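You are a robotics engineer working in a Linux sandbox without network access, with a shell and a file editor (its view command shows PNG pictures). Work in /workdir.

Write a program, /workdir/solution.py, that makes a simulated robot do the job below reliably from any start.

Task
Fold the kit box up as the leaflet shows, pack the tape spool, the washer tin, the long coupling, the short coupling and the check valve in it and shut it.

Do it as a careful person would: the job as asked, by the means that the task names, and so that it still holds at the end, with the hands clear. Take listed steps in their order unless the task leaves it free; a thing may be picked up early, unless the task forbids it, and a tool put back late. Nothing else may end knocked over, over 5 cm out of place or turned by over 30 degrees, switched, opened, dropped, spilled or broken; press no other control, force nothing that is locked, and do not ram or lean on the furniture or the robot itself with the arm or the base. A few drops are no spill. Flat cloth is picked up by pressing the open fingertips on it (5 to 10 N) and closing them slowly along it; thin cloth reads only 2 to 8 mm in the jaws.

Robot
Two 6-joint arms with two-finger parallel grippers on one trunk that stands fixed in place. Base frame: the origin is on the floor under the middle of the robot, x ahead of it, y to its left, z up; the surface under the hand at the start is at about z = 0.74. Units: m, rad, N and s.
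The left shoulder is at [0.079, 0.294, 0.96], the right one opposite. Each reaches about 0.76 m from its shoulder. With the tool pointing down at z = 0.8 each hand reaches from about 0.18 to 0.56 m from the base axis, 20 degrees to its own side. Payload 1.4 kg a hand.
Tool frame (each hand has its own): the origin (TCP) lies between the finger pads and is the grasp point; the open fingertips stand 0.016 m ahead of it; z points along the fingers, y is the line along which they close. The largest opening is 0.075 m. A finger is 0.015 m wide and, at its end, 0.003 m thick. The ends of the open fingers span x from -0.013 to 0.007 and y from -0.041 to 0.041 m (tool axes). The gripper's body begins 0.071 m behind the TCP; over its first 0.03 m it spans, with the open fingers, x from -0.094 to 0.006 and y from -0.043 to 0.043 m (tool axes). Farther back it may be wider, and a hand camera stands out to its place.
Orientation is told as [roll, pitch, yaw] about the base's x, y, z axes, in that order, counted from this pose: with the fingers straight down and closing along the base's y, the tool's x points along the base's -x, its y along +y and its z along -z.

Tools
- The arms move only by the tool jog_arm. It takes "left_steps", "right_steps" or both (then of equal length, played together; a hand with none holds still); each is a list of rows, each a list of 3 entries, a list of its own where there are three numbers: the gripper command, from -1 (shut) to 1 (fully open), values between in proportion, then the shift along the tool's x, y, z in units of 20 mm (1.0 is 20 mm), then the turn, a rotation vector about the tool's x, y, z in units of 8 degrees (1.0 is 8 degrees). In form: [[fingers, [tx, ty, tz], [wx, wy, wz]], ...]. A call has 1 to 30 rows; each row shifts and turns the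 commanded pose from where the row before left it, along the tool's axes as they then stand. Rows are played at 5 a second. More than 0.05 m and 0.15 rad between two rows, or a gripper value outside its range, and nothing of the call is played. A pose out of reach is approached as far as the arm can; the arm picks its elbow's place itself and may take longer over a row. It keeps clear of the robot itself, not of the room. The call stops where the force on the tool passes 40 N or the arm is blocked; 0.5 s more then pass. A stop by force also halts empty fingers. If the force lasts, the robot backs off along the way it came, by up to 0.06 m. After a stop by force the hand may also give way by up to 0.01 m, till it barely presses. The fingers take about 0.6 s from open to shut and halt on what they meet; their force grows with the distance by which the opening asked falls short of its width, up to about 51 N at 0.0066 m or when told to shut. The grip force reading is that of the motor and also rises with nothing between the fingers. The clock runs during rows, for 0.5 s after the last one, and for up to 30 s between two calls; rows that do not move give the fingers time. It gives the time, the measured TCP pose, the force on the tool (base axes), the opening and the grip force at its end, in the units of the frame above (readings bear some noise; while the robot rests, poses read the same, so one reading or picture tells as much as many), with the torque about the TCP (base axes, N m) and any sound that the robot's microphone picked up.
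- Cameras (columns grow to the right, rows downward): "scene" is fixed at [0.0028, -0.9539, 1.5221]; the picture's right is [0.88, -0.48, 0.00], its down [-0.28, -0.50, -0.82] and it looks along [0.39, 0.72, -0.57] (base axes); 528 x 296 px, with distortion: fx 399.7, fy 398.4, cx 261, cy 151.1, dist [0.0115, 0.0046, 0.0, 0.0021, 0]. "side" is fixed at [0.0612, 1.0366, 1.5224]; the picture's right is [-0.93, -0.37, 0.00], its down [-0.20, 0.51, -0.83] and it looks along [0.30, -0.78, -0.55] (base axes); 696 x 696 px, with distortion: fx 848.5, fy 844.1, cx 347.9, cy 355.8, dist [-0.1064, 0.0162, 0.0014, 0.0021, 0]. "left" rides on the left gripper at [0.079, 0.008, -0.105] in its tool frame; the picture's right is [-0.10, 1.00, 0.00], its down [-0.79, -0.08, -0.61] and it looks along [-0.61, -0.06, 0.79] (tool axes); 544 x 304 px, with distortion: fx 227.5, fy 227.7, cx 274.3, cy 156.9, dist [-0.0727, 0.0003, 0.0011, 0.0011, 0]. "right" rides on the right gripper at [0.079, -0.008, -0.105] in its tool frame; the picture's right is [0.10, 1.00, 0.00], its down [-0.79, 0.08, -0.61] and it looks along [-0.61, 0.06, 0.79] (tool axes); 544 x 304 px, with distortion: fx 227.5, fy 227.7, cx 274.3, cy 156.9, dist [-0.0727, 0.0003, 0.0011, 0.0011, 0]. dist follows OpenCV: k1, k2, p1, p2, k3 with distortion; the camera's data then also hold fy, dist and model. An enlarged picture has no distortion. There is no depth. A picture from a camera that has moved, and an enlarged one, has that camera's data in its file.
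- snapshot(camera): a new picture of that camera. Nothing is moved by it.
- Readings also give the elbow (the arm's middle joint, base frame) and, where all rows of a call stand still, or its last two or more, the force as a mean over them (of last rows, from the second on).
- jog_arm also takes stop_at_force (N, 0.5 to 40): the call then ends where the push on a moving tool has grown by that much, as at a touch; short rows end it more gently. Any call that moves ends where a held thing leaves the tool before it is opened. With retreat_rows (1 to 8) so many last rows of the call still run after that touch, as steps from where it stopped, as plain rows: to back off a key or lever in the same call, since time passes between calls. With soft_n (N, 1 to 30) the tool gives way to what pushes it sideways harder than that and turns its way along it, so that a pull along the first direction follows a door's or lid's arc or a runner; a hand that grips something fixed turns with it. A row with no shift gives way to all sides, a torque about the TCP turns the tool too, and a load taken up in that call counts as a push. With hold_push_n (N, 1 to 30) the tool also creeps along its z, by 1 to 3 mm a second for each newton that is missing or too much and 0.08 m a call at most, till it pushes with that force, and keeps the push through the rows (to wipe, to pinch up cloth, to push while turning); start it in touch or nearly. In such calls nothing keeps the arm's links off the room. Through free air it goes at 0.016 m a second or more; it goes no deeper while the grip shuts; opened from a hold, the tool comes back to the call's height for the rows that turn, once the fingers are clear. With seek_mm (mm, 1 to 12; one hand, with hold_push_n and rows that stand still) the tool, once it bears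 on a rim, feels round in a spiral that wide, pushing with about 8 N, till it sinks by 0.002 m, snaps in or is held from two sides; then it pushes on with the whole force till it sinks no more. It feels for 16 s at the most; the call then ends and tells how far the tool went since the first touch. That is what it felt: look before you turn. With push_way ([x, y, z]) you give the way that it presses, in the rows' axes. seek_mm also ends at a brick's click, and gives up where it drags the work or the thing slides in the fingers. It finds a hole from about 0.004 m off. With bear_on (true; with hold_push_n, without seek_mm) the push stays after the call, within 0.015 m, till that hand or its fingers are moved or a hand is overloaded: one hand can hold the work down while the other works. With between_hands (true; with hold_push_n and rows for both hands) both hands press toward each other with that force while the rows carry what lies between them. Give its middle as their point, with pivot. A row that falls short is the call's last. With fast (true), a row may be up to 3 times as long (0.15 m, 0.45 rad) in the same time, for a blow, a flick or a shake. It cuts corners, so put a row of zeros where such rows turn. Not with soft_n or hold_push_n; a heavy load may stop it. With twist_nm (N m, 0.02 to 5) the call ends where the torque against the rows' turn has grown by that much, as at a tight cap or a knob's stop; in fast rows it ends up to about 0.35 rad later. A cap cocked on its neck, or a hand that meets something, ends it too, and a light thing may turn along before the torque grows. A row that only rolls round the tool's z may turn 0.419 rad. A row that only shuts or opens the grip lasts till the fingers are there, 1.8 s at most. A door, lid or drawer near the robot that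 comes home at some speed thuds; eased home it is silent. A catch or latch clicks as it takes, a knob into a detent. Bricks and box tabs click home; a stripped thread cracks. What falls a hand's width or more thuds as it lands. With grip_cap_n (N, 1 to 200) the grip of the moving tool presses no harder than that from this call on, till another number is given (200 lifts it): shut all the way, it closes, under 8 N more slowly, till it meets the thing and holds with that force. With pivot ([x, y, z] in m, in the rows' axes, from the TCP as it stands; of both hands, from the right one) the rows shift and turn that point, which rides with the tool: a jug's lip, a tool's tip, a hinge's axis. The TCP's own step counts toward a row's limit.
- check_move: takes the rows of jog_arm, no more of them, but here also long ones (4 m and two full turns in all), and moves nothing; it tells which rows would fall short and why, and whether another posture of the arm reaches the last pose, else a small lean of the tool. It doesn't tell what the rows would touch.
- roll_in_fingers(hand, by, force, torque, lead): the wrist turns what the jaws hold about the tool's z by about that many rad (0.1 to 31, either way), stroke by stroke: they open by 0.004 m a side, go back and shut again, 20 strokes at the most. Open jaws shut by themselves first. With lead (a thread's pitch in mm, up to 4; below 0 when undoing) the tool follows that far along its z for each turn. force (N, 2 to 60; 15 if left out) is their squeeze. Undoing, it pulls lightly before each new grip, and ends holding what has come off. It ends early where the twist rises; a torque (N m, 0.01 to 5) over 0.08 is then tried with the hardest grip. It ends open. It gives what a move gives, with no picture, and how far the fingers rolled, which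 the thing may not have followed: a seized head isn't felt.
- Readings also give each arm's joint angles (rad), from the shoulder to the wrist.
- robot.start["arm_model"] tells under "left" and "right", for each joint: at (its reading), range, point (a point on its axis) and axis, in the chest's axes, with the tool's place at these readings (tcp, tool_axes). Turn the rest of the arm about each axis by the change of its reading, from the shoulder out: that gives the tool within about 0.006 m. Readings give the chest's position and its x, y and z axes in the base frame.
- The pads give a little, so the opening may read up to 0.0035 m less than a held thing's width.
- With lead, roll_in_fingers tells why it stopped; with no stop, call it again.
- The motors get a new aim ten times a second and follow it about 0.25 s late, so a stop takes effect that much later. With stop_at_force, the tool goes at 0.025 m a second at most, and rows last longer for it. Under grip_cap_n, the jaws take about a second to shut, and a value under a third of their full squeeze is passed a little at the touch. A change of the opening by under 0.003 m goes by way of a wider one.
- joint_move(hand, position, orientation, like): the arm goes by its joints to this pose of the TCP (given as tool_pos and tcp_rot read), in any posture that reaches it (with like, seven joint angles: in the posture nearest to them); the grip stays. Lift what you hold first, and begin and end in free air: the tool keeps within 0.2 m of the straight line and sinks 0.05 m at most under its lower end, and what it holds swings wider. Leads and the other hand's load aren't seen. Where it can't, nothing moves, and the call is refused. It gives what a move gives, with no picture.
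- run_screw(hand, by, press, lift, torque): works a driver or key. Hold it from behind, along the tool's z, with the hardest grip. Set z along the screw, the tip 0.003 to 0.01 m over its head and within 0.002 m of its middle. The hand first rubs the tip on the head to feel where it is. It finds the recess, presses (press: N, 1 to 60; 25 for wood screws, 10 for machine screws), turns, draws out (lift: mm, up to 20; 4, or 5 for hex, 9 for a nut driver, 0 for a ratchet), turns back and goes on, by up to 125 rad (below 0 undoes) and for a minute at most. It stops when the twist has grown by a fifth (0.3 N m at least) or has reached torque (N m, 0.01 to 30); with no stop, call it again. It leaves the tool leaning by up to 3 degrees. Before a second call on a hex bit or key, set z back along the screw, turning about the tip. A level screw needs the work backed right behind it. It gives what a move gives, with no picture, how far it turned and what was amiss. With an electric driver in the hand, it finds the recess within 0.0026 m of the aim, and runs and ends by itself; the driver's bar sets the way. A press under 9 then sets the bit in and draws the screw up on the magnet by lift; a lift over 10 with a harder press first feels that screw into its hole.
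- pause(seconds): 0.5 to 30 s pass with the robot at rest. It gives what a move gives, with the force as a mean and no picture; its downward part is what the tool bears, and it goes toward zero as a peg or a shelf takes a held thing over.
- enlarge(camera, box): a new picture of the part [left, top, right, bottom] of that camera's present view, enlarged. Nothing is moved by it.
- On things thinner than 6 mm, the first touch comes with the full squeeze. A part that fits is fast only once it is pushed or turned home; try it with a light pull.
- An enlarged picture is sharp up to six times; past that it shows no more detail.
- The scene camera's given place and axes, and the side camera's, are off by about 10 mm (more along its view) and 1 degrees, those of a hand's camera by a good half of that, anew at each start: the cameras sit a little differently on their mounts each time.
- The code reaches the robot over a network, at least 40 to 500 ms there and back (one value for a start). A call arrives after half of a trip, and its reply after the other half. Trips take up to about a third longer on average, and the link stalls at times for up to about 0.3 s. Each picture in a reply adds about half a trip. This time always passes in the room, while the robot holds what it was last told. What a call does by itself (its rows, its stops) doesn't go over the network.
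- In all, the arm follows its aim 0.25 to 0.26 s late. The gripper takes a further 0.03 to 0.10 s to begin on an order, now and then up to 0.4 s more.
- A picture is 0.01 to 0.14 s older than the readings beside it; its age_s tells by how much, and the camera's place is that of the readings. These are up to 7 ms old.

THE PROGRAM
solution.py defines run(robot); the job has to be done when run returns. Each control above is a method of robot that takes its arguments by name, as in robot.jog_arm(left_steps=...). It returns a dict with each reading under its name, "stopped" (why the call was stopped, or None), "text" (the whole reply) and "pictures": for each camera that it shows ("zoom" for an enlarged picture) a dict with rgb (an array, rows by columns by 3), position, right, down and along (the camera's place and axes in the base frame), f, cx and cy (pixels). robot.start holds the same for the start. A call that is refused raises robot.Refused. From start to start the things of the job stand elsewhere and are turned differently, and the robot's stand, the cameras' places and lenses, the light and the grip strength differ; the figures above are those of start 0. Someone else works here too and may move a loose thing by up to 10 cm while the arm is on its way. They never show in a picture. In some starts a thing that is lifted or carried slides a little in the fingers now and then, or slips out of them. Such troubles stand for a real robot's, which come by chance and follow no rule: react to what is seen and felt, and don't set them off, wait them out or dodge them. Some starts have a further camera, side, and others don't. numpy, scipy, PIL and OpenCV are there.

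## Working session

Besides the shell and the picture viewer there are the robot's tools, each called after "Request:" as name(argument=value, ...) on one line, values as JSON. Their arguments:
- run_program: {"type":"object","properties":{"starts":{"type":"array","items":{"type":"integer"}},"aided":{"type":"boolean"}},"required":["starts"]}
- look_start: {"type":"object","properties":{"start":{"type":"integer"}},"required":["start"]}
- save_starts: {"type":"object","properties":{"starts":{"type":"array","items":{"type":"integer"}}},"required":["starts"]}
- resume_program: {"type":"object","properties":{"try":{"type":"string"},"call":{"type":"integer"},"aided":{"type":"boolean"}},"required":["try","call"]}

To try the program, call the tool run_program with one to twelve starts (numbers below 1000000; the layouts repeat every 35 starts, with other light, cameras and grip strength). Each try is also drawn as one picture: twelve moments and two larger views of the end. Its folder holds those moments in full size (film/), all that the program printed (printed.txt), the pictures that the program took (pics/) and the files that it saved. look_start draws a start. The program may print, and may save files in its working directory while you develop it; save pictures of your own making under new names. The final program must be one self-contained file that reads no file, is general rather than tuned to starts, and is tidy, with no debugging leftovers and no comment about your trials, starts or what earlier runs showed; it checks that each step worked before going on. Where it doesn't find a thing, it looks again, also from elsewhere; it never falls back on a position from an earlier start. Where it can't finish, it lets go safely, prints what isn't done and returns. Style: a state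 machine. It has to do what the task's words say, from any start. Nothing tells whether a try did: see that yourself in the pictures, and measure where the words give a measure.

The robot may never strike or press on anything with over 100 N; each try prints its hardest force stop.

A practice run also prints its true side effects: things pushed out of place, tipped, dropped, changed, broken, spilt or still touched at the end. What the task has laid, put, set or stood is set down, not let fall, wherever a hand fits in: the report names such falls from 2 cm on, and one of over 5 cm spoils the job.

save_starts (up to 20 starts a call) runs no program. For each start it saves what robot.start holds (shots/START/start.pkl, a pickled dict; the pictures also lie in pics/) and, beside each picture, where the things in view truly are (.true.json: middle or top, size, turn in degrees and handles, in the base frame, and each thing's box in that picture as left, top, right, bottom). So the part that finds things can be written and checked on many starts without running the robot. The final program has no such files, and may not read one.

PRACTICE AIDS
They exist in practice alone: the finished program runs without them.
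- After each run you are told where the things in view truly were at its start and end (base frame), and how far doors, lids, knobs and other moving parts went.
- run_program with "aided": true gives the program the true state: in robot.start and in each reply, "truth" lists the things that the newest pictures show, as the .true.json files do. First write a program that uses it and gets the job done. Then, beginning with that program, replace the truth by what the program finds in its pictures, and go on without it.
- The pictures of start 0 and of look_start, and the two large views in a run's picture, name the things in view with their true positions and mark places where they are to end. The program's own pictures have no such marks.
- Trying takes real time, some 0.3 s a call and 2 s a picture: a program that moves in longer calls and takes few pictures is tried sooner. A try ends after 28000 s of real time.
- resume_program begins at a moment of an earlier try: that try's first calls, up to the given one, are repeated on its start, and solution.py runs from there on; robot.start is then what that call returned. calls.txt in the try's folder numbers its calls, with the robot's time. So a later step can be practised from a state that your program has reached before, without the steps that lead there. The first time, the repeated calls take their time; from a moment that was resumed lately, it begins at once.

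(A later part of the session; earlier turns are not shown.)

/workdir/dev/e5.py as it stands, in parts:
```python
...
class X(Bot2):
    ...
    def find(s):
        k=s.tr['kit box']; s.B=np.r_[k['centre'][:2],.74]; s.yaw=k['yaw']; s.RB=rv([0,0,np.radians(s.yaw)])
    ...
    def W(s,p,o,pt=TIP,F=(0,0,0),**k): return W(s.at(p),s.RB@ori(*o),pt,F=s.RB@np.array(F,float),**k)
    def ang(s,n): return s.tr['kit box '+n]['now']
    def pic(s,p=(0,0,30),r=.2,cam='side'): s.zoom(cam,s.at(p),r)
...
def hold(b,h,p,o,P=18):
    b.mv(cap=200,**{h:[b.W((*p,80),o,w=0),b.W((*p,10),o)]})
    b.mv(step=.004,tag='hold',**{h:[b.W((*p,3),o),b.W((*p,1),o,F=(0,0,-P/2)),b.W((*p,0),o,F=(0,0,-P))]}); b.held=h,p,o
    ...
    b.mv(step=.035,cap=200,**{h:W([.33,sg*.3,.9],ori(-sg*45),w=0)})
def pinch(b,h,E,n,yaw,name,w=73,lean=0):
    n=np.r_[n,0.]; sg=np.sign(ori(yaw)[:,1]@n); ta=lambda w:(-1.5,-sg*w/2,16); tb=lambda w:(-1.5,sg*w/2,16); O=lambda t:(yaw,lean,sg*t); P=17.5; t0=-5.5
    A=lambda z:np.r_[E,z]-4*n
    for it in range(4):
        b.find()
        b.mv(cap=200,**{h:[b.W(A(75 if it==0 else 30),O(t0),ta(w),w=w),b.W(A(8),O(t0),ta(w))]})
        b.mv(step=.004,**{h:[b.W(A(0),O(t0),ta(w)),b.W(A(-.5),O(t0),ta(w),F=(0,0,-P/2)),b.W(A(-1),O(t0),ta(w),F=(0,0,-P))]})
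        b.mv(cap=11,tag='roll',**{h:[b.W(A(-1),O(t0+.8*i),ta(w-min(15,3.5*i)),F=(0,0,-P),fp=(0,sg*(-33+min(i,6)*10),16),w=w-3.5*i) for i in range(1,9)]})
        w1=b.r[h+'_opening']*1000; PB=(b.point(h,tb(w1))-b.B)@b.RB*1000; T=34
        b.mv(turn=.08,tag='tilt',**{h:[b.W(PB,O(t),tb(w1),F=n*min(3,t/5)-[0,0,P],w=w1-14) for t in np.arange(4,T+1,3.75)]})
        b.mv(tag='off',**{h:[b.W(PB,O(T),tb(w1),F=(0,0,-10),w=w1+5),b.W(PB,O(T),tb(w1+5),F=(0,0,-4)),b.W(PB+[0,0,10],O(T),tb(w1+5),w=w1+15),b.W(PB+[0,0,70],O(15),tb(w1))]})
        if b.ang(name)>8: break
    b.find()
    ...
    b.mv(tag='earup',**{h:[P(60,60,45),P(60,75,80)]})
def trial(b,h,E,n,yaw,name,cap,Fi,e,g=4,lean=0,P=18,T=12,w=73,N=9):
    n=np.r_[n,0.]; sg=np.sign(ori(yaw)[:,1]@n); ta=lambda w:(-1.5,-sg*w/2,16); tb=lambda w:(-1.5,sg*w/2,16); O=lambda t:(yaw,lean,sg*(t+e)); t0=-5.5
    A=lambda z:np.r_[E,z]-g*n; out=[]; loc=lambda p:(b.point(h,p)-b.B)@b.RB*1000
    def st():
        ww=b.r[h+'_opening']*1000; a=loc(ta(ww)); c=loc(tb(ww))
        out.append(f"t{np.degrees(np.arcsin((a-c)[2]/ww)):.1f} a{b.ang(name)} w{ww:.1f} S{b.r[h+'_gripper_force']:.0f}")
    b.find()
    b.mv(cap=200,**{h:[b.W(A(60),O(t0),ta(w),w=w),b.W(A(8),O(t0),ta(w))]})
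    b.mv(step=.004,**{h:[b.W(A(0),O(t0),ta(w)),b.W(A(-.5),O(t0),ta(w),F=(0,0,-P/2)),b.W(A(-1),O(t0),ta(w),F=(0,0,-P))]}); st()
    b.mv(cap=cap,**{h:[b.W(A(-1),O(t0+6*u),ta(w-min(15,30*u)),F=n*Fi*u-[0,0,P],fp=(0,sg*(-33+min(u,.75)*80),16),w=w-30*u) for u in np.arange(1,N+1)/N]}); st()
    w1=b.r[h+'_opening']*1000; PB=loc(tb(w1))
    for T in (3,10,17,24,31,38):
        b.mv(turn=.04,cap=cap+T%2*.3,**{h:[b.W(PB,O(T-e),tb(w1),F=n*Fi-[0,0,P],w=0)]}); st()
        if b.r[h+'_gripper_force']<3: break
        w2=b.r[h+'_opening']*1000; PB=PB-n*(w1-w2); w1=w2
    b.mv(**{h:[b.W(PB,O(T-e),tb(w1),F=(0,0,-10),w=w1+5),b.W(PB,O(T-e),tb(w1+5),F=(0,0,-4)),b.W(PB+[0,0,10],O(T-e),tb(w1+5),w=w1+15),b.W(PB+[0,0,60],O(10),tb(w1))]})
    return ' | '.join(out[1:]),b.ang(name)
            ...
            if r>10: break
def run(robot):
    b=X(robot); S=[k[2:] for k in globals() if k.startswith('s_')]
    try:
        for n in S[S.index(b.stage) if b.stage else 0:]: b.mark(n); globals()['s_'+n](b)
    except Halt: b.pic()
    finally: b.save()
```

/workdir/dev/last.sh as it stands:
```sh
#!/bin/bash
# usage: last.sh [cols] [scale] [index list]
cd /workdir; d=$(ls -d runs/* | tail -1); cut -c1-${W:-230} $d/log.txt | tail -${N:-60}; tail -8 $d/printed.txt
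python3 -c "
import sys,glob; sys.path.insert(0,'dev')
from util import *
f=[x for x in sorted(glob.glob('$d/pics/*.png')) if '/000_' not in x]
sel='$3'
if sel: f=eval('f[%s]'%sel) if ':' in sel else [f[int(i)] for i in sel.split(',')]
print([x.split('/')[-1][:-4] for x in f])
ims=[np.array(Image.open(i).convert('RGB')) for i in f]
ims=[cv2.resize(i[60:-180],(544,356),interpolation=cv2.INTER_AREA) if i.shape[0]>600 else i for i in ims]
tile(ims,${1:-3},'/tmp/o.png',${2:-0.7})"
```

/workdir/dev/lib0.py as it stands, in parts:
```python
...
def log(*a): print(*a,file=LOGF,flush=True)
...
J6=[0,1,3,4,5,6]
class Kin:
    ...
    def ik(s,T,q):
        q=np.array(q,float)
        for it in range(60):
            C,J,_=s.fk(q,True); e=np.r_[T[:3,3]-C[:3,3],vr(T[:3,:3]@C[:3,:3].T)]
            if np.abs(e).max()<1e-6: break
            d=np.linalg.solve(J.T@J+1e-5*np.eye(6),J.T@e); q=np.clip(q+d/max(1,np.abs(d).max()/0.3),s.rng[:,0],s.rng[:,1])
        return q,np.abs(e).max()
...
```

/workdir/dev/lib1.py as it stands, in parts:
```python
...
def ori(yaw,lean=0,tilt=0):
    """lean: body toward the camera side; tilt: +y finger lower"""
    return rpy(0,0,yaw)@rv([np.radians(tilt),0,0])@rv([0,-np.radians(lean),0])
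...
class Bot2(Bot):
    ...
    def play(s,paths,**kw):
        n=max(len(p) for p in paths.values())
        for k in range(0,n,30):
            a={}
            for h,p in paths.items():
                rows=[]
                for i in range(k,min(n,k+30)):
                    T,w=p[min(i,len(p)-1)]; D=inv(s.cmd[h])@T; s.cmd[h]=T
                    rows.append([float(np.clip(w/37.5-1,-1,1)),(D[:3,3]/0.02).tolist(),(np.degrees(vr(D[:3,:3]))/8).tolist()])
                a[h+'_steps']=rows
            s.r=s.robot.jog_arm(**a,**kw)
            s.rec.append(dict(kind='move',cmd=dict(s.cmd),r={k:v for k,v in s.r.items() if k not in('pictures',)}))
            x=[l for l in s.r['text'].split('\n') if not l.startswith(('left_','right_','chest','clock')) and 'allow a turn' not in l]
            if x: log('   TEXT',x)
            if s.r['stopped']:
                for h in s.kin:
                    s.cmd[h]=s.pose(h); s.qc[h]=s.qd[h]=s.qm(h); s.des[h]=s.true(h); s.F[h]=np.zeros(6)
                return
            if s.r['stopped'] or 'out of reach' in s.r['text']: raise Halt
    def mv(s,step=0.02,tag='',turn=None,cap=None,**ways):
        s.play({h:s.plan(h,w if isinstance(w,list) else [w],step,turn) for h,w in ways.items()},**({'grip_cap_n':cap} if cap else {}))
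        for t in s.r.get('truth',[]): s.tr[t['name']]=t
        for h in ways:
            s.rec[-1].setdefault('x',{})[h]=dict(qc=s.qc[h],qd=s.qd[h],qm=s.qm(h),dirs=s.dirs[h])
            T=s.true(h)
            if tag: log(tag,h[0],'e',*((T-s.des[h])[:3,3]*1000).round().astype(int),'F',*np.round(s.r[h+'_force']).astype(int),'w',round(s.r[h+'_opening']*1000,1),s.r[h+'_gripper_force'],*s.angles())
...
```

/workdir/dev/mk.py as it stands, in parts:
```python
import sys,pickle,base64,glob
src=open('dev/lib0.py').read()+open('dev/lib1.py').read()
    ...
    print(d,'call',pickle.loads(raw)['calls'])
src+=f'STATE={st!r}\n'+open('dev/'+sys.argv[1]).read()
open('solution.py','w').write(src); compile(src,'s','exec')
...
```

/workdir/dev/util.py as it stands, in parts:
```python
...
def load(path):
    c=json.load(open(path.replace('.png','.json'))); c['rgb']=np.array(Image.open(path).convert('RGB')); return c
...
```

```bash
cd /workdir
sed -i "s/and 'allow a turn' not in l\]/and 'allow a turn' not in l and 'stops so far' not in l]/" dev/lib1.py; grep -n "stops so far" dev/lib1.py | cut -c1-200; ls start0/pics runs/002_start0/pics runs/003_start0/pics; cat dev/util.py; cat dev/hand.py; cat dev/cal.py
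```

```text
53:            x=[l for l in s.r['text'].split('\n') if not l.startswith(('left_','right_','chest','clock')) and 'allow a turn' not in l and 'stops so far' not in l]
runs/002_start0/pics:
000_left.json
000_left.png
000_right.json
000_right.png
000_scene.json
000_scene.png
000_side.json
000_side.png
001_zoom.json
001_zoom.png
002_zoom.json
002_zoom.png
003_zoom.json
003_zoom.png
004_zoom.json
004_zoom.png
005_zoom.json
005_zoom.png
006_zoom.json
006_zoom.png
007_zoom.json
007_zoom.png
008_zoom.json
008_zoom.png
009_zoom.json
009_zoom.png

runs/003_start0/pics:
000_left.json
000_left.png
000_right.json
000_right.png
000_scene.json
000_scene.png
000_side.json
000_side.png

start0/pics:
000_left.json
000_left.png
000_right.json
000_right.png
000_scene.json
000_scene.png
000_side.json
000_side.png
import json,numpy as np,cv2,pickle
from PIL import Image
np.set_printoptions(precision=3,suppress=True,linewidth=200)
def load(path):
    c=json.load(open(path.replace('.png','.json'))); c['rgb']=np.array(Image.open(path).convert('RGB')); return c
def tile(ims,n,path,scale=1):
    ims=[np.array(Image.open(i).convert('RGB')) if isinstance(i,str) else i for i in ims]
    if scale!=1: ims=[cv2.resize(i,None,fx=scale,fy=scale,interpolation=cv2.INTER_AREA if scale<1 else cv2.INTER_CUBIC) for i in ims]
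    h=max(i.shape[0] for i in ims); w=max(i.shape[1] for i in ims)
    W=np.zeros((h*((len(ims)+n-1)//n),w*n,3),np.uint8)
    for k,i in enumerate(ims): W[h*(k//n):h*(k//n)+i.shape[0],w*(k%n):w*(k%n)+i.shape[1]]=i
    Image.fromarray(W).save(path)
import numpy as np, itertools
from scipy.spatial import ConvexHull, cKDTree
def _box(x,y,z): return np.array(list(itertools.product(x,y,z)),float)
def _cyl(c,r,z): return np.array([(c+r*np.cos(a),r*np.sin(a),zz) for a in np.arange(0,6.28,.4) for zz in z])
def hulls(w):
    H={}
    for s in(1,-1):
        f=lambda L:np.array([(x,s*(w/2+y),z) for x0,x1,t,z in L for x in(x0,x1) for y in(0,t)],float)
        H['tip%d'%s]=f([(-9,6,3,16),(-24,6,7,-8)]); H['mid%d'%s]=f([(-24,6,7,-8),(-55,6,17,-42)]); H['root%d'%s]=f([(-55,6,17,-42),(-94,6,23,-62),(-94,6,23,-71)])
    H['rail']=_box((-84,-3),(-43,43),(-90,-71)); H['motor']=_cyl(-44,29,(-90,-195)); H['plug']=_box((-92,-70),(-15,15),(-118,-90))
    H['stalk']=np.r_[_box((-15,),(-5,5),(-133,-123)),_box((79,),(-10,10),(-120,-110))]; H['cam']=_box((69,102),(-20,20),(-130,-97))
    return H
def surf(V,step=3.):
    P=[]
    for a,b,c in V[ConvexHull(V).simplices]:
        n=int(max(np.linalg.norm(a-b),np.linalg.norm(a-c),np.linalg.norm(b-c))/step)+1
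        P+=[a+(b-a)*i/n+(c-a)*j/n for i in range(n+1) for j in range(n+1-i)]
    P=np.array(P); return P[np.unique((P/step*1.3).round(),axis=0,return_index=True)[1]]
_C={}
def cloud(w,step=3.):
    if (w,step) not in _C:
        H=hulls(w); S=[surf(v,step) for v in H.values()]
        P=np.vstack(S)/1000; _C[w,step]=P,np.repeat(list(H),[len(s) for s in S]),cKDTree(P)
    return _C[w,step]
def gap(A,wa,B,wb):
    Pa,na,ta=cloud(wa); Pb,nb,_=cloud(wb,6.); M=np.linalg.inv(A)@B
    d,i=ta.query(Pb@M[:3,:3].T+M[:3,3],distance_upper_bound=.07); j=d.argmin()
    return (round(d[j]*1000,1),str(na[i[j]]),str(nb[j])) if np.isfinite(d[j]) else (70.,'','')
import os,sys; sys.path.insert(0,'/workdir/dev'); from util import *
os.chdir('/tmp'); exec(open('/workdir/dev/lib0.py').read()); os.chdir('/workdir')
from scipy.optimize import least_squares
from scipy.ndimage import map_coordinates
half=[(0,-182.5),(33,-182.5),(35,-185.7),(67,-185.7),(69,-182.5),(86.5,-182.5),(89.5,-128),(95.2,-128),(95.2,-132),(131,-132),(141,-112),(141,-73.7),(142.2,-73.7),(142.2,73.7),(141,73.7),(141,112),(131,132),(95.2,132),(96,136),(104.5,141.5),(113,151),(121.5,164),(130,181),(130,247),(88,264),(88,271.5),(82.5,271.5),(70.5,313.3),(0,313.3)]
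OUT=np.array(half+[(-x,y) for x,y in half[-2:0:-1]])/1000
def samples(poly,step=0.005):
    P=[];N=[]
    for a,b in zip(poly,np.roll(poly,-1,0)):
        L=np.linalg.norm(b-a)
        if L<0.009: continue
        n=int(L/step)
        for t in (np.arange(n)+.5)/n: P.append(a+(b-a)*t); N.append((b-a)/L)
    return np.c_[P,np.full(len(P),.003)],np.c_[N,np.zeros(len(P))]
SP,ST=samples(OUT)
def camT(c): return T_(c['position'],Rot.from_matrix(np.array([c['right'],c['down'],c['along']]).T).as_matrix())
def proj(c,T,P):
    d=(P-T[:3,3])@T[:3,:3]; z=np.maximum(d[:,2],1e-3); x=d[:,0]/z; y=d[:,1]/z
    if 'dist' in c:
        k1,k2,p1,p2,_=c['dist']; r=np.minimum(x*x+y*y,3.5); g=1+k1*r+k2*r*r
        x,y=x*g+2*p1*x*y+p2*(r+2*x*x),y*g+p1*(r+2*y*y)+2*p2*x*y
    return np.c_[c['cx']+c['f']*x,c['cy']+c.get('fy',c['f'])*y]
def fit(c,B):
    im=c['rgb'].astype('f'); card=cv2.GaussianBlur(im[...,0]-im[...,2],(0,0),0.8); lum=im.mean(2); H,W=card.shape
    T0=camT(c); P=SP@B[:3,:3].T+B[:3,3]; D=ST@B[:3,:3].T; x=np.zeros(6); mk=lambda x:T0@T_(x[:3],rv(x[3:]))
    lv=np.percentile(card,90)
    for w in (40,25,15,8,4,3):
        u=proj(c,mk(x),P); t=proj(c,mk(x),P+D*1e-3)-u; t/=np.linalg.norm(t,axis=1)[:,None]; n=np.c_[-t[:,1],t[:,0]]
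        s=np.arange(-w-3,w+3.01,.25); Q=u[:,None]+n[:,None]*s[None,:,None]
        pr=map_coordinates(card,[Q[...,1],Q[...,0]],order=1,mode='nearest'); pl=map_coordinates(lum,[Q[...,1],Q[...,0]],order=1,mode='nearest')
        g=(pr[:,8:-16]-pr[:,16:-8])*(pr[:,24:]<lv*.3)*(pl[:,24:]>.5*pl[:,:-24]); k=g.argmax(1)
        ok=(g.max(1)>lv*.25)&(u[:,0]>3)&(u[:,0]<W-4)&(u[:,1]>3)&(u[:,1]<H-4)
        m=(u+n*s[12:-12][k][:,None])[ok]
        r=least_squares(lambda x:np.r_[((proj(c,mk(x),P[ok])-m)*n[ok]).sum(1),x[:3]/.02,x[3:]/.1],x,loss='cauchy',f_scale=w/6); x=r.x
    return mk(x),ok.sum(),np.median(np.abs(r.fun[:-6])),np.sqrt(np.diag(np.linalg.inv(r.jac.T@r.jac)))
if __name__=='__main__':
    d=pickle.load(open('runs/006_start13/rec.pkl','rb')); B=T_([0.3983,-0.1157,0.74],rv([0,0,-0.0062]))
    out=[];ims=[]
    for e in d['rec']:
        if e['kind']=='move': last=e; continue
        h=e['cam']; c=e['pic']
        if h not in('left','right') or 'dist' not in c: continue
        T,n,m,sd=fit(c,B); r=last['r']
        tool=T_(r[h+'_tool_pos'],Rot.from_euler('xyz',r[h+'_tcp_rot']).as_matrix()@R0)
        M=inv(tool)@camT(c); true=T@inv(M)
        out.append(dict(h=h,q=np.array(r[h+'_joint angles'])[J6],tool=tool,cam=T,M=M,cmd=last['cmd'][h],F=np.r_[r[h+'_force'],r[h+'_ft_torque']],sd=sd))
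        if len(out)%2: print(h[0],out[-1]['q'].round(2),n,round(m,2),'dp',((true-tool)[:3,3]*1000).round(1),'dR',np.degrees(vr(true[:3,:3]@tool[:3,:3].T)).round(1))
        im=c['rgb'].copy()
        for u in proj(c,T,SP@B[:3,:3].T+B[:3,3]): cv2.circle(im,tuple(np.round(u).astype(int)),1,(255,0,0),-1)
        ims.append(im)
    pickle.dump(out,open('/tmp/cal.pkl','wb')); tile(ims[::8],3,'/tmp/o.png')
```

View /workdir/start0/pics/000_side.png

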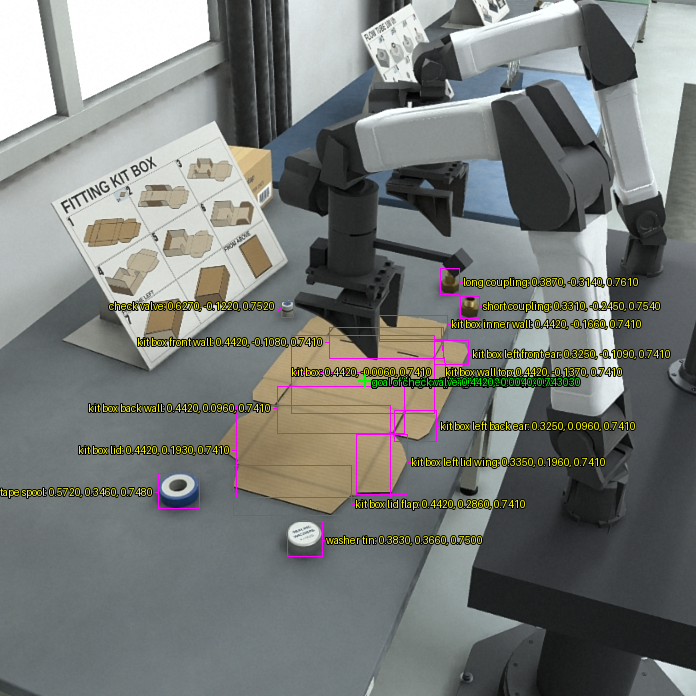

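```bash
cd /workdir; python3 - <<'EOF'
s=open('dev/e5.py').read()
head=s[:s.index('def pinch')]
trial=s[s.index('def trial'):s.index('def s_t')].replace("for T in (3,10,17,24,31,38):","for T in range(3,T+1,7):")
run=s[s.index('def run(robot)'):]
open('dev/lib2.py','w').write(head+trial+run)
m=open('dev/mk.py').read()
m=m.replace("+open('dev/'+sys.argv[1]).read()","+open('dev/lib2.py').read()+open('dev/'+sys.argv[1]).read()")
open('dev/mk.py','w').write(m)
EOF
cat > dev/e6.py <<'EOF'
UP=np.array([0,0,1.])
def cs(a): return np.cos(np.radians(a)),np.sin(np.radians(a))
def lift(b,h,E,n,yaw,name,lean=0,w=73,need=12):
    for cap,P in ((15,19),(15,19),(17,21),(17,22),(15,19)):
        o,r=trial(b,h,E,n,yaw,name,cap,0,.5,lean=lean,w=w,P=P,T=38); log(name,cap,o[-75:],r)
        if r>need: break
    b.find()
def push(b,h,C,n,yaw,name,L=51,lean=0,tilt=0,end=145):
    n=np.r_[n,0.]; sg=np.sign(ori(yaw)[:,1]@n); o=(yaw,lean,sg*tilt); a0=b.ang(name); C=np.r_[C,1.5]; ov=min(14,L*cs(a0)[1]-1)
    def E(a,k=1):
        c,s=cs(a); e=max(0,40-a); f=2.7/cs(90-a-e)[0]*k
        return b.W(C+L*(UP*s-n*c)-UP*ov-n*3,o,(-1.5,sg*3,16),F=f*(n*cs(e)[0]+UP*cs(e)[1]))
    def P(a,r,f):
        c,s=cs(a); t=n*s+UP*c
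        return b.W(C+r*(UP*s-n*c)-1.5*t,o,(-1.5,sg*3,16),F=f*t)
    S=C-n*(L+10)
    b.mv(cap=200,**{h:[b.W(S+UP*75,o,w=0),b.W(S+UP*(L*cs(a0)[1]-ov),o)]})
    b.mv(step=.005,tag='p45',**{h:[E(a0,0),E(a0,.5),E(a0+5),E(a0+15),E(max(45,a0+20))]})
    b.mv(step=.008,tag='p80',**{h:[E(60),E(80)]})
    b.mv(step=.01,tag='p140',**{h:[P(a,L-14,3) for a in (100,120,end,end,end)]})
    b.mv(tag='up',**{h:[P(110,L-14,1),P(85,L-14,0),P(70,L-8,0),P(80,85,0)]})
def ear(b,h,sx,sy,o):
    def P(a,r=36,z=24,f=1.2):
        c,s=cs(a); t=np.array([-sx*c,-sy*s,0]); return b.W(np.array([sx*(94-r*s),sy*(73+r*c),z])-8*t,o,F=f*t)
    b.mv(**{h:[P(-25,40,80,0),P(-25,40,24,0)]})
    b.mv(step=.01,tag='ear90',**{h:[P(a) for a in (0,30,60,90)]})
    b.mv(step=.008,tag='ear135',**{h:[P(a) for a in (115,140,140)]}); b.pic()
    b.mv(tag='earup',**{h:[P(110),P(85,f=0),P(65,f=0),P(65,z=80,f=0)]})
def s_lift(b):
    lift(b,'right',(-142.2,0),(1,0),90,'left side'); lift(b,'right',(142.2,-20),(-1,0),90,'right side',8)
HL=('left',(-20,58),(-70,28))
def s_sides(b):
    b.mv(right=b.W((100,-60,90),(90,8),w=0),cap=200)
    hold(b,*HL,P=21)
    push(b,'right',(91.5,-50),(-1,0),90,'right side',lean=5,tilt=3); push(b,'right',(-91.5,-50),(1,0),90,'left side',lean=5); b.pic()
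def s_ears(b):
    b.find(); ear(b,'right',-1,-1,(90,0)); ear(b,'right',1,-1,(90,0))
def s_end(b): b.pic()
EOF
python3 dev/mk.py e6.py
```

```text
dry rows 315 == lift | == sides | GAP (np.float64(1.0), 'root1', 'rail') | GAP (np.float64(9.5), 'rail', 'rail') | GAP (np.float64(0.8), 'rail', 'rail') | == ears | GAP (np.float64(6.4), 'root-1', 'rail') | GAP (np.float64(0.3), 'rail', 'rail') | GAP (np.float64(5.4), 'root1', 'rail') | == end<string>:189: RuntimeWarning: invalid value encountered in scalar divide
```

```bash
cd /workdir; sed -i "s/HL=('left',(-20,58),(-70,28))/HL=('left',(-10,58),(-10,10,26))/; s/ear(b,'right',-1,-1,(90,0)); ear(b,'right',1,-1,(90,0))/ear(b,'right',-1,-1,(90,8)); ear(b,'right',1,-1,(90,8))/" dev/e6.py; sed -i 's/^import sys,pickle/import warnings; warnings.simplefilter("ignore")\nimport sys,pickle/; s/G\[.log.\](.GAP.,g)/G["log"]("GAP",*g)/' dev/mk.py; python3 dev/mk.py e6.py
```

```text
dry rows 315 == lift | == sides | == ears | == end
```

Request:
run_program(starts=[13], aided=true)

```text
start 13: the program ran to its end; ended at 155 s after 59 calls; force stops 0; side effects: kit box is still touched; picture: runs/028_start13/film.png
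truly, at the start (base frame, m): kit box middle [0.398, -0.116, 0.741], turned 0.0 degrees; tape spool middle [0.275, 0.282, 0.748], turned 92.0 degrees; kit box inside top [0.398, -0.114, 0.743], turned 0.0 degrees; washer tin middle [0.341, 0.249, 0.75], turned -176.0 degrees; long coupling middle [0.299, -0.309, 0.761], turned 121.0 degrees; short coupling middle [0.243, -0.447, 0.754], turned 141.0 degrees; check valve middle [0.304, -0.366, 0.752], turned -172.0 degrees; kit box left front ear middle [0.28, -0.217, 0.741], turned to 0.0 degrees (shut 90.0, open 0.0); kit box inner wall middle [0.397, -0.275, 0.741], turned to 0.0 degrees (shut 90.0, open 0.0); kit box wall top middle [0.397, -0.247, 0.741], turned to 0.0 degrees (shut 90.0, open 0.0); kit box front wall middle [0.397, -0.218, 0.741], turned to 0.0 degrees (shut 90.0, open 0.0); kit box left side middle [0.281, -0.115, 0.741], turned to -0.0 degrees (shut 90.0, open 0.0); kit box right front ear middle [0.515, -0.219, 0.741], turned to -0.0 degrees (shut 90.0, open 0.0); kit box lid flap middle [0.4, 0.176, 0.741], turned to 0.0 degrees (shut 90.0, open 0.0); kit box right side middle [0.515, -0.116, 0.742], turned to -0.0 degrees (shut 90.0, open 0.0); kit box left back ear middle [0.282, -0.013, 0.741], turned to 0.0 degrees (shut 90.0, open 0.0)
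truly, at the end (base frame, m): kit box middle [0.383, -0.113, 0.741], turned -1.0 degrees; tape spool middle [0.275, 0.282, 0.748], turned 92.0 degrees; kit box inside top [0.383, -0.112, 0.743], turned -1.0 degrees; washer tin middle [0.341, 0.249, 0.75], turned -176.0 degrees; long coupling middle [0.296, -0.312, 0.761], turned 127.0 degrees; short coupling middle [0.243, -0.447, 0.754], turned 141.0 degrees; check valve middle [0.304, -0.366, 0.752], turned -172.0 degrees; kit box back wall middle [0.385, -0.011, 0.742], turned to 0.3 degrees (shut 90.0, open 0.0); kit box right front ear middle [0.483, -0.218, 0.764], turned to 1.4 degrees (shut 90.0, open 0.0); kit box left back ear middle [0.279, -0.01, 0.763], turned to 0.1 degrees (shut 90.0, open 0.0); kit box left side middle [0.277, -0.111, 0.763], turned to 56.9 degrees (shut 90.0, open 0.0); kit box front wall middle [0.381, -0.216, 0.742], turned to 0.3 degrees (shut 90.0, open 0.0); kit box right side middle [0.486, -0.115, 0.764], turned to 62.5 degrees (shut 90.0, open 0.0); kit box right back ear middle [0.488, -0.014, 0.764], turned to 0.0 degrees (shut 90.0, open 0.0); kit box wall top middle [0.38, -0.245, 0.742], turned to 0.5 degrees (shut 90.0, open 0.0); kit box lid middle [0.387, 0.086, 0.742], turned to -0.3 degrees (shut 90.0, open 0.0)
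truly, parts that move: kit box left front ear turns from 90 (shut) to 0 (open) degrees: 0 at the start, -0.1 to 25.7 on the way, 9.4 at the end; kit box inner wall turns from 90 (shut) to 0 (open) degrees: 0 at the start, 0 to 0.5 on the way, 0.5 at the end; kit box wall top turns from 90 (shut) to 0 (open) degrees: 0 at the start, 0 to 0.6 on the way, 0.5 at the end; kit box front wall turns from 90 (shut) to 0 (open) degrees: 0 at the start, -1.5 to 0.3 on the way, 0.3 at the end; kit box left side turns from 90 (shut) to 0 (open) degrees: -0 at the start, -0 to 108.7 on the way, 56.9 at the end; kit box right front ear turns from 90 (shut) to 0 (open) degrees: -0 at the start, -2.2 to 9.6 on the way, 1.4 at the end; kit box lid flap turns from 90 (shut) to 0 (open) degrees: 0 at the start, 0 to 0 on the way, 0 at the end; kit box right side turns from 90 (shut) to 0 (open) degrees: -0 at the start, -0 to 119 on the way, 62.5 at the end
```

```bash
cd /workdir; W=150 bash dev/last.sh 2 0.9
```

```text
== lift
left side 15 t0.8 a3.4 w55.0 S9 | t2.8 a5.6 w53.4 S9 | t9.0 a0.1 w35.8 S0 0.1
left side 15 .9 S12 | t9.3 a12.1 w49.6 S11 | t16.4 a19.3 w49.3 S10 | t23.2 a2.3 w35.2 S0 3.5
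left side 17 S13 | t22.6 a28.1 w47.7 S14 | t29.3 a35.0 w47.7 S13 | t36.3 a42.2 w47.4 S12 16.2
right side 15 S10 | t22.2 a26.1 w47.7 S10 | t29.7 a33.8 w47.4 S16 | t36.3 a40.3 w47.4 S17 15.4
== sides
hold l e -7 7 -1 F -2 2 22 w 0.0 45.0 ls=16.2 rs=15.4 [0.384, -0.112, 0.741, 0.0, 0]
p45 r e -2 -2 -7 F 12 2 -3 w 0.0 42.7 rs=38.5 [0.383, -0.112, 0.741, -1.0, 0]
p80 r e 0 -1 -3 F 11 2 -2 w 0.0 42.5 rs=73.3 
p140 r e 8 0 4 F 9 2 1 w 0.0 42.8 rs=119.0 
up r e 1 -1 0 F 1 1 -3 w 0.0 42.4 rs=62.5 
p45 r e -2 -2 -1 F -4 -1 -5 w 0.0 42.2 ls=39.6 
p80 r e -8 -4 -1 F -9 -2 1 w 0.0 42.8 ls=68.7 [0.383, -0.112, 0.741, 0.0, 0]
p140 r e -20 -5 -1 F -10 -2 5 w 0.0 42.4 ls=108.7 [0.384, -0.112, 0.741, 0.0, 0]
up r e 1 0 -1 F 2 -1 -4 w 0.0 42.8 ls=57.0 
== ears
ear90 r e -29 -24 6 F -7 -8 10 w 0.0 42.6 lfe=22.2 fw=-0.5 ls=96.2 [0.384, -0.112, 0.742, 0.0, 0]
ear135 r e -27 -45 6 F -4 -12 8 w 0.0 43.0 lfe=25.7 ls=94.4 [0.384, -0.112, 0.741, 0.0, 0]
earup r e -1 3 1 F -1 1 -3 w 0.0 43.0 lfe=9.4 ls=57.0 
ear90 r e 19 -14 11 F 9 -3 1 w 0.0 41.8 fw=-1.5 rfe=9.6 rs=106.9 [0.384, -0.112, 0.742, 0.0, 0]
ear135 r e 21 -6 9 F -4 -5 0 w 0.0 42.7 fw=-0.0 rfe=1.1 rs=98.7 [0.384, -0.112, 0.741, 0.0, 0]
earup r e 2 3 0 F 0 1 -3 w 0.0 42.4 rs=62.6 [0.383, -0.113, 0.741, -1.0, 0]
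== end
['068_zoom', '073_zoom', '079_zoom', '082_zoom']
```

View /tmp/o.png

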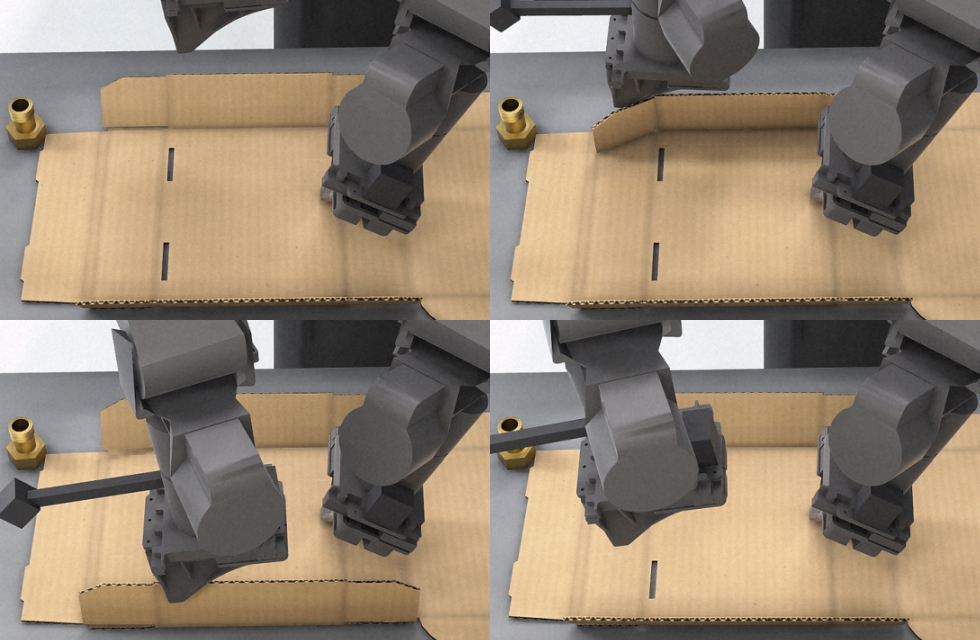

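```bash
cd /workdir; grep "^inner" runs/027_start13/log.txt runs/026_start13/log.txt | cut -c1-220; python3 - <<'EOF'
import pickle,numpy as np
d=pickle.load(open('runs/028_start13/rec.pkl','rb'))
m=d['start']['arm_model']['right']
print(np.round(m['range'],2).tolist()); print(np.round(m['point'],3).tolist()); print(np.round(m['axis'],2).tolist()); print(m['at'])
print([ (e['r']['clock']) for e in d['rec'] if e['kind']=='move'][:14])
print(d['rec'][0]['r']['truth'][:3])
EOF
```

```text
runs/027_start13/log.txt:inner wall 15 t1.0 a0.2 w38.4 S1 | t1.4 a0.4 w16.3 S3 | tnan a0.5 w0.0 S1 0.4
runs/027_start13/log.txt:inner wall 17 t1.3 a0.4 w38.1 S2 | t1.7 a0.8 w21.4 S1 0.6
runs/027_start13/log.txt:inner wall 20 t1.4 a0.4 w39.4 S0 | t1.7 a0.7 w22.1 S5 | tnan a0.8 w0.0 S45 | tnan a0.8 w0.0 S45 | tnan a0.8 w0.0 S45 | tnan a0.8 w0.0 S46 | tnan a0.9 w0.0 S46 0.9
[[-2.58, 3.02], [-1.54, 2.06], [0.0, 0.0], [0.03, 3.05], [-1.54, 1.54], [0.03, 3.11], [-2.06, 2.06]]
[[0.06, -0.3, -0.041], [0.08, -0.3, 0.0], [0.08, -0.3, 0.0], [0.102, -0.3, 0.263], [0.352, -0.303, 0.231], [0.392, -0.303, 0.157], [0.353, -0.302, 0.122]]
[[0.0, 0.0, 1.0], [0.01, 1.0, 0.0], [0.0, 0.0, 0.0], [0.01, 1.0, 0.0], [0.01, 1.0, 0.0], [-1.0, 0.01, -0.02], [0.02, 0.01, -1.0]]
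[-0.00942, 0.08151, 0.0, 1.85825, 1.1863, 1.55666, -0.03019]
[5.5, 7.8, 11.1, 12.7, 15.3, 17.9, 20.5, 22.9, 26.0, 27.6, 29.9, 32.1, 34.3, 36.9]
[{'name': 'kit box', 'centre': [0.398, -0.116, 0.741], 'size': [0.183, 0.153, 0.003], 'yaw': 0.0, 'tilt': 0, 'foot_top_z': [0.74, 0.743]}, {'name': 'tape spool', 'centre': [0.275, 0.282, 0.748], 'size': [0.052, 0.049, 0.017], 'yaw': 92.0, 'tilt': 0, 'foot_top_z': [0.74, 0.757]}, {'name': 'kit box inside', 'top': [0.398, -0.114, 0.743], 'size': [0.156, 0.116], 'yaw': 0.0}]
```

```bash
cd /workdir
cat > dev/e7.py <<'EOF'
UP=np.array([0,0,1.])
def cs(a): return np.cos(np.radians(a)),np.sin(np.radians(a))
def lift(b,h,E,n,yaw,name,lean=0,w=73,need=12):
    for cap,P in ((15,19),(15,19),(17,21),(17,22),(15,19)):
        o,r=trial(b,h,E,n,yaw,name,cap,0,.5,lean=lean,w=w,P=P,T=38); log(name,cap,o[-75:],r)
        if r>need: break
    b.find()
def scoop(b,h,C,n,yaw,name,ov,end,L=51,lean=0):
    b.find(); n=np.r_[n,0.]; sg=np.sign(ori(yaw)[:,1]@n); O=lambda t:(yaw,lean,sg*t); a0=b.ang(name); C=np.r_[C,1.5]
    def E(a,extra=0,dz=0,w=None):
        c,s=cs(a); gap=ov*c/s
        return b.W(C+UP*(L*s-ov+dz)-n*(L*c-gap/2),O(0),w=gap+3+extra if w is None else w)
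    b.mv(cap=200,**{h:[E(a0,30,60),E(a0,30,10)]}); b.mv(step=.005,tag='down',**{h:[E(a0,30),E(a0,0)]})
    b.mv(cap=30,step=.01,tag='scoop',**{h:[E(a,-6) for a in np.linspace(a0,90,7)]})
    P=lambda a,r=L-ov,F=3,**k:b.W(C+r*(UP*cs(a)[1]-n*cs(a)[0]),O(a-90),F=(0,0,-F),**k)
    b.mv(cap=200,tag='fold',**{h:[P(a,w=0) for a in np.linspace(90,end,5)]}); b.pic()
    r=.63*(min(end,135)-14)
    b.mv(tag='back',**{h:[P(a) for a in np.linspace(end,90,3)]+[E(a,6) for a in np.linspace(90,r,4)]+[E(r,25),E(r,25,50)]})
def s_sides(b):
    for C,n,name,h,yaw,lean in (((91.5,-20),(-1,0),'right side','right',90,15),((-91.5,-20),(1,0),'left side','right',90,15)):
        scoop(b,h,C,n,yaw,name,9,110,lean=lean); scoop(b,h,C,n,yaw,name,25,142,lean=lean)
def s_end(b): b.pic()
EOF
python3 dev/mk.py e7.py 28 sides
```

```text
runs/028_start13 call 34
dry rows 186 == sides | UNREACHABLE right [ 0.3249 -0.1376  0.7668] 0.0583215522551832 [ 0.3842  1.2149  1.125   1.5359  1.0177 -1.2963]
```

```bash
cd /workdir; cat > dev/rk.py <<'EOF'
import os,sys,pickle; os.chdir('/tmp'); sys.path.insert(0,'/workdir/dev')
exec(open('/workdir/dev/lib0.py').read()+open('/workdir/dev/lib1.py').read()); os.chdir('/workdir')
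start=pickle.load(open('runs/020_start13/rec.pkl','rb'))['start']; K={h:Kin(start,h) for h in('left','right')}
def margin(h,P,R):
    k=K[h]; T=W(P,R).T; q,e=k.ik(T,np.array(start[h+'_joint angles'])[J6])
    return -1 if e>1e-3 else min((q-k.rng[:,0]-[0,0,.35,0,0,0]).min(),(k.rng[:,1]-q).min())
EOF
python3 - <<'EOF'
exec(open('/workdir/dev/rk.py').read())
for h,yaw in (('right',90),('left',-90)):
  for x in (.28,.32,.45,.5):
    print(h,x,end=': ')
    for y in (-.13,0,.1):
      print(' y',y,end=' ')
      for lean in (0,20,40):
        sg=np.sign(ori(yaw)[0,1]); ok=[t for t in range(-70,71,5) if margin(h,[x,y,.765],ori(yaw,lean,sg*t))>.06]
        print((min(ok),max(ok)) if ok else None,end='')
    print()
EOF
```

```text
right 0.28:  y -0.13 (-70, 45)(-45, 50)(-25, 60) y 0 (-70, 35)(-70, 50)(-50, 65) y 0.1 (-70, 15)(-70, 40)(-70, 65)
right 0.32:  y -0.13 (-70, 35)(-55, 45)(-35, 50) y 0 (-70, 25)(-70, 40)(-55, 55) y 0.1 (-70, 5)(-70, 30)(-70, 55)
right 0.45:  y -0.13 (-70, 15)(-60, 25)(-55, 30) y 0 (-70, 0)(-70, 15)(-65, 30) y 0.1 (-70, -25)(-70, 0)(-70, 20)
right 0.5:  y -0.13 (-70, 5)(-65, 15)(-65, 20) y 0 (-70, -10)(-70, 5)(-70, 15) y 0.1 (-70, -35)(-70, -15)(-70, 5)
left 0.28:  y -0.13 (-70, 0)(-70, 35)(-70, 65) y 0 (-70, 35)(-70, 50)(-50, 65) y 0.1 (-70, 40)(-60, 50)(-30, 60)
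left 0.32:  y -0.13 (-70, -10)(-70, 25)(-70, 50) y 0 (-70, 25)(-70, 40)(-55, 55) y 0.1 (-70, 35)(-55, 45)(-45, 55)
left 0.45:  y -0.13 (-70, -35)(-70, -10)(-70, 15) y 0 (-70, 0)(-70, 15)(-65, 30) y 0.1 (-70, 15)(-65, 20)(-60, 30)
left 0.5:  y -0.13 (-70, -45)(-70, -20)(-70, 0) y 0 (-70, -10)(-70, 5)(-70, 15) y 0.1 (-70, 5)(-70, 15)(-65, 20)
```

```bash
cd /workdir; sed -i "s/((-91.5,-20),(1,0),'left side','right',90,15)/((-91.5,10),(1,0),'left side','right',90,33)/; s/O(0),w=gap/O(0),(4,0,16),w=gap/; s/O(a-90),F=/O(a-90),(4,0,16),F=/" dev/e7.py; python3 dev/mk.py e7.py 28 sides
```

```text
runs/028_start13 call 34
dry rows 223 == sides | == end
```

Request:
resume_program(try="028_start13", call=34, aided=true)

```text
start 13: the program ran to its end; ended at 148 s after 22 calls; force stops 0; side effects: none; picture: runs/029_start13/film.png
truly, at the start (base frame, m): kit box middle [0.398, -0.116, 0.741], turned 0.0 degrees; tape spool middle [0.275, 0.282, 0.748], turned 92.0 degrees; kit box inside top [0.398, -0.114, 0.743], turned 0.0 degrees; washer tin middle [0.341, 0.249, 0.75], turned -176.0 degrees; long coupling middle [0.299, -0.309, 0.761], turned 121.0 degrees; short coupling middle [0.243, -0.447, 0.754], turned 141.0 degrees; check valve middle [0.304, -0.366, 0.752], turned -172.0 degrees; kit box left front ear middle [0.28, -0.217, 0.741], turned to 0.0 degrees (shut 90.0, open 0.0); kit box inner wall middle [0.397, -0.275, 0.741], turned to 0.0 degrees (shut 90.0, open 0.0); kit box wall top middle [0.397, -0.247, 0.741], turned to 0.0 degrees (shut 90.0, open 0.0); kit box front wall middle [0.397, -0.218, 0.741], turned to 0.0 degrees (shut 90.0, open 0.0); kit box left side middle [0.281, -0.115, 0.741], turned to -0.0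 degrees (shut 90.0, open 0.0); kit box right front ear middle [0.515, -0.219, 0.741], turned to -0.0 degrees (shut 90.0, open 0.0); kit box lid flap middle [0.4, 0.176, 0.741], turned to 0.0 degrees (shut 90.0, open 0.0); kit box right side middle [0.515, -0.116, 0.742], turned to -0.0 degrees (shut 90.0, open 0.0); kit box left back ear middle [0.282, -0.013, 0.741], turned to 0.0 degrees (shut 90.0, open 0.0)
truly, at the end (base frame, m): kit box middle [0.411, -0.106, 0.742], turned 2.0 degrees; tape spool middle [0.275, 0.282, 0.748], turned 92.0 degrees; kit box inside top [0.411, -0.104, 0.743], turned 2.0 degrees; washer tin middle [0.341, 0.249, 0.75], turned -176.0 degrees; long coupling middle [0.297, -0.311, 0.761], turned 125.0 degrees; short coupling middle [0.243, -0.447, 0.754], turned 141.0 degrees; check valve middle [0.304, -0.366, 0.752], turned -172.0 degrees; kit box left side middle [0.296, -0.11, 0.75], turned to 18.3 degrees (shut 90.0, open 0.0); kit box left back ear middle [0.292, -0.009, 0.75], turned to 0.1 degrees (shut 90.0, open 0.0); kit box left front ear middle [0.3, -0.213, 0.75], turned to -0.0 degrees (shut 90.0, open 0.0); kit box back wall middle [0.407, -0.004, 0.742], turned to -0.0 degrees (shut 90.0, open 0.0); kit box front wall middle [0.415, -0.208, 0.742], turned to 0.2 degrees (shut 90.0, open 0.0); kit box wall top middle [0.416, -0.237, 0.742], turned to 0.0 degrees (shut 90.0, open 0.0); kit box inner wall middle [0.418, -0.265, 0.742], turned to 0.0 degrees (shut 90.0, open 0.0); kit box left lid wing middle [0.297, 0.092, 0.742], turned to 0.1 degrees (shut 90.0, open 0.0); kit box right side middle [0.528, -0.101, 0.745], turned to 8.5 degrees (shut 90.0, open 0.0)
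truly, parts that move: kit box left front ear turns from 90 (shut) to 0 (open) degrees: 0 at the start, 0 to 0 on the way, -0 at the end; kit box inner wall turns from 90 (shut) to 0 (open) degrees: 0 at the start, 0 to 0.1 on the way, 0 at the end; kit box wall top turns from 90 (shut) to 0 (open) degrees: 0 at the start, 0 to 0.1 on the way, 0 at the end; kit box front wall turns from 90 (shut) to 0 (open) degrees: 0 at the start, 0 to 0.3 on the way, 0.2 at the end; kit box left side turns from 90 (shut) to 0 (open) degrees: -0 at the start, -0 to 42.2 on the way, 18.3 at the end; kit box right front ear turns from 90 (shut) to 0 (open) degrees: -0 at the start, -0 to 0.2 on the way, 0.2 at the end; kit box lid flap turns from 90 (shut) to 0 (open) degrees: 0 at the start, 0 to 0 on the way, 0 at the end; kit box right side turns from 90 (shut) to 0 (open) degrees: -0 at the start, -0 to 40.3 on the way, 8.5 at the end
```

```bash
cd /workdir; W=150 bash dev/last.sh 3 0.7; sed -n 32,37p runs/028_start13/calls.txt | cut -c1-150
```

```text
== sides
down r e 0 -1 1 F -1 0 2 w 35.8 0.1 ls=16.2 rs=15.4 [0.384, -0.112, 0.742, 0.0, 0]
scoop r e -2 0 -3 F 7 2 -1 w 0.0 13.8 rs=13.2 [0.377, -0.111, 0.741, -1.0, 0]
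fold r e -17 -7 -15 F 6 2 -2 w 0.0 14.0  
back r e 3 -1 1 F 1 1 -2 w 33.0 0.0  
down r e -4 -1 11 F -4 -2 8 w 74.9 0.1 rs=0.1 [0.378, -0.111, 0.742, -1.0, 0]
scoop r e -1 -1 -3 F 8 2 -1 w 15.0 0.1 rs=8.2 [0.393, -0.113, 0.742, 2.0, 0]
fold r e -15 -5 -15 F 1 0 4 w 0.0 34.8  [0.399, -0.111, 0.741, 3.0, 0]
back r e 3 1 -1 F 2 0 -3 w 33.9 0.0  
down r e -1 2 -1 F -1 -2 6 w 34.9 4.6  [0.398, -0.111, 0.741, 3.0, 0]
scoop r e 0 0 1 F -5 0 1 w 0.0 0.0 ls=18.1 [0.404, -0.107, 0.742, 2.0, 0]
fold r e 1 -3 -6 F -5 0 1 w 0.0 0.0  
back r e 2 1 -1 F 1 -2 -4 w 33.0 0.0  
down r e 0 2 8 F -2 -1 13 w 74.9 0.6 ls=16.7 [0.407, -0.106, 0.741, 2.0, 0]
scoop r e 0 1 1 F -4 -1 1 w 14.7 0.1 ls=18.3 [0.411, -0.106, 0.742, 2.0, 0]
UNREACHABLE right [ 0.3452 -0.1044  0.7671] 0.023195337935974388 [ 0.3387  1.2434  1.0739  1.5359  0.7707 -1.3034]
['055_zoom', '063_zoom', '071_zoom', '078_zoom']
32 81.3 s jog_arm
33 83.5 s jog_arm
34 87.3 s jog_arm
35 89.3 s jog_arm
36 96.1 s jog_arm
37 98.8 s jog_arm
```

```bash
cd /workdir; ls runs | tail -3; cat dev/e7.py | tail -22
```

```text
027_start13
028_start13
029_start13
UP=np.array([0,0,1.])
def cs(a): return np.cos(np.radians(a)),np.sin(np.radians(a))
def lift(b,h,E,n,yaw,name,lean=0,w=73,need=12):
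    for cap,P in ((15,19),(15,19),(17,21),(17,22),(15,19)):
        o,r=trial(b,h,E,n,yaw,name,cap,0,.5,lean=lean,w=w,P=P,T=38); log(name,cap,o[-75:],r)
        if r>need: break
    b.find()
def scoop(b,h,C,n,yaw,name,ov,end,L=51,lean=0):
    b.find(); n=np.r_[n,0.]; sg=np.sign(ori(yaw)[:,1]@n); O=lambda t:(yaw,lean,sg*t); a0=b.ang(name); C=np.r_[C,1.5]
    def E(a,extra=0,dz=0,w=None):
        c,s=cs(a); gap=ov*c/s
        return b.W(C+UP*(L*s-ov+dz)-n*(L*c-gap/2),O(0),(4,0,16),w=gap+3+extra if w is None else w)
    b.mv(cap=200,**{h:[E(a0,30,60),E(a0,30,10)]}); b.mv(step=.005,tag='down',**{h:[E(a0,30),E(a0,0)]})
    b.mv(cap=30,step=.01,tag='scoop',**{h:[E(a,-6) for a in np.linspace(a0,90,7)]})
    P=lambda a,r=L-ov,F=3,**k:b.W(C+r*(UP*cs(a)[1]-n*cs(a)[0]),O(a-90),(4,0,16),F=(0,0,-F),**k)
    b.mv(cap=200,tag='fold',**{h:[P(a,w=0) for a in np.linspace(90,end,5)]}); b.pic()
    r=.63*(min(end,135)-14)
    b.mv(tag='back',**{h:[P(a) for a in np.linspace(end,90,3)]+[E(a,6) for a in np.linspace(90,r,4)]+[E(r,25),E(r,25,50)]})
def s_sides(b):
    for C,n,name,h,yaw,lean in (((91.5,-20),(-1,0),'right side','right',90,15),((-91.5,10),(1,0),'left side','right',90,33)):
        scoop(b,h,C,n,yaw,name,9,110,lean=lean); scoop(b,h,C,n,yaw,name,25,142,lean=lean)
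def s_end(b): b.pic()
```

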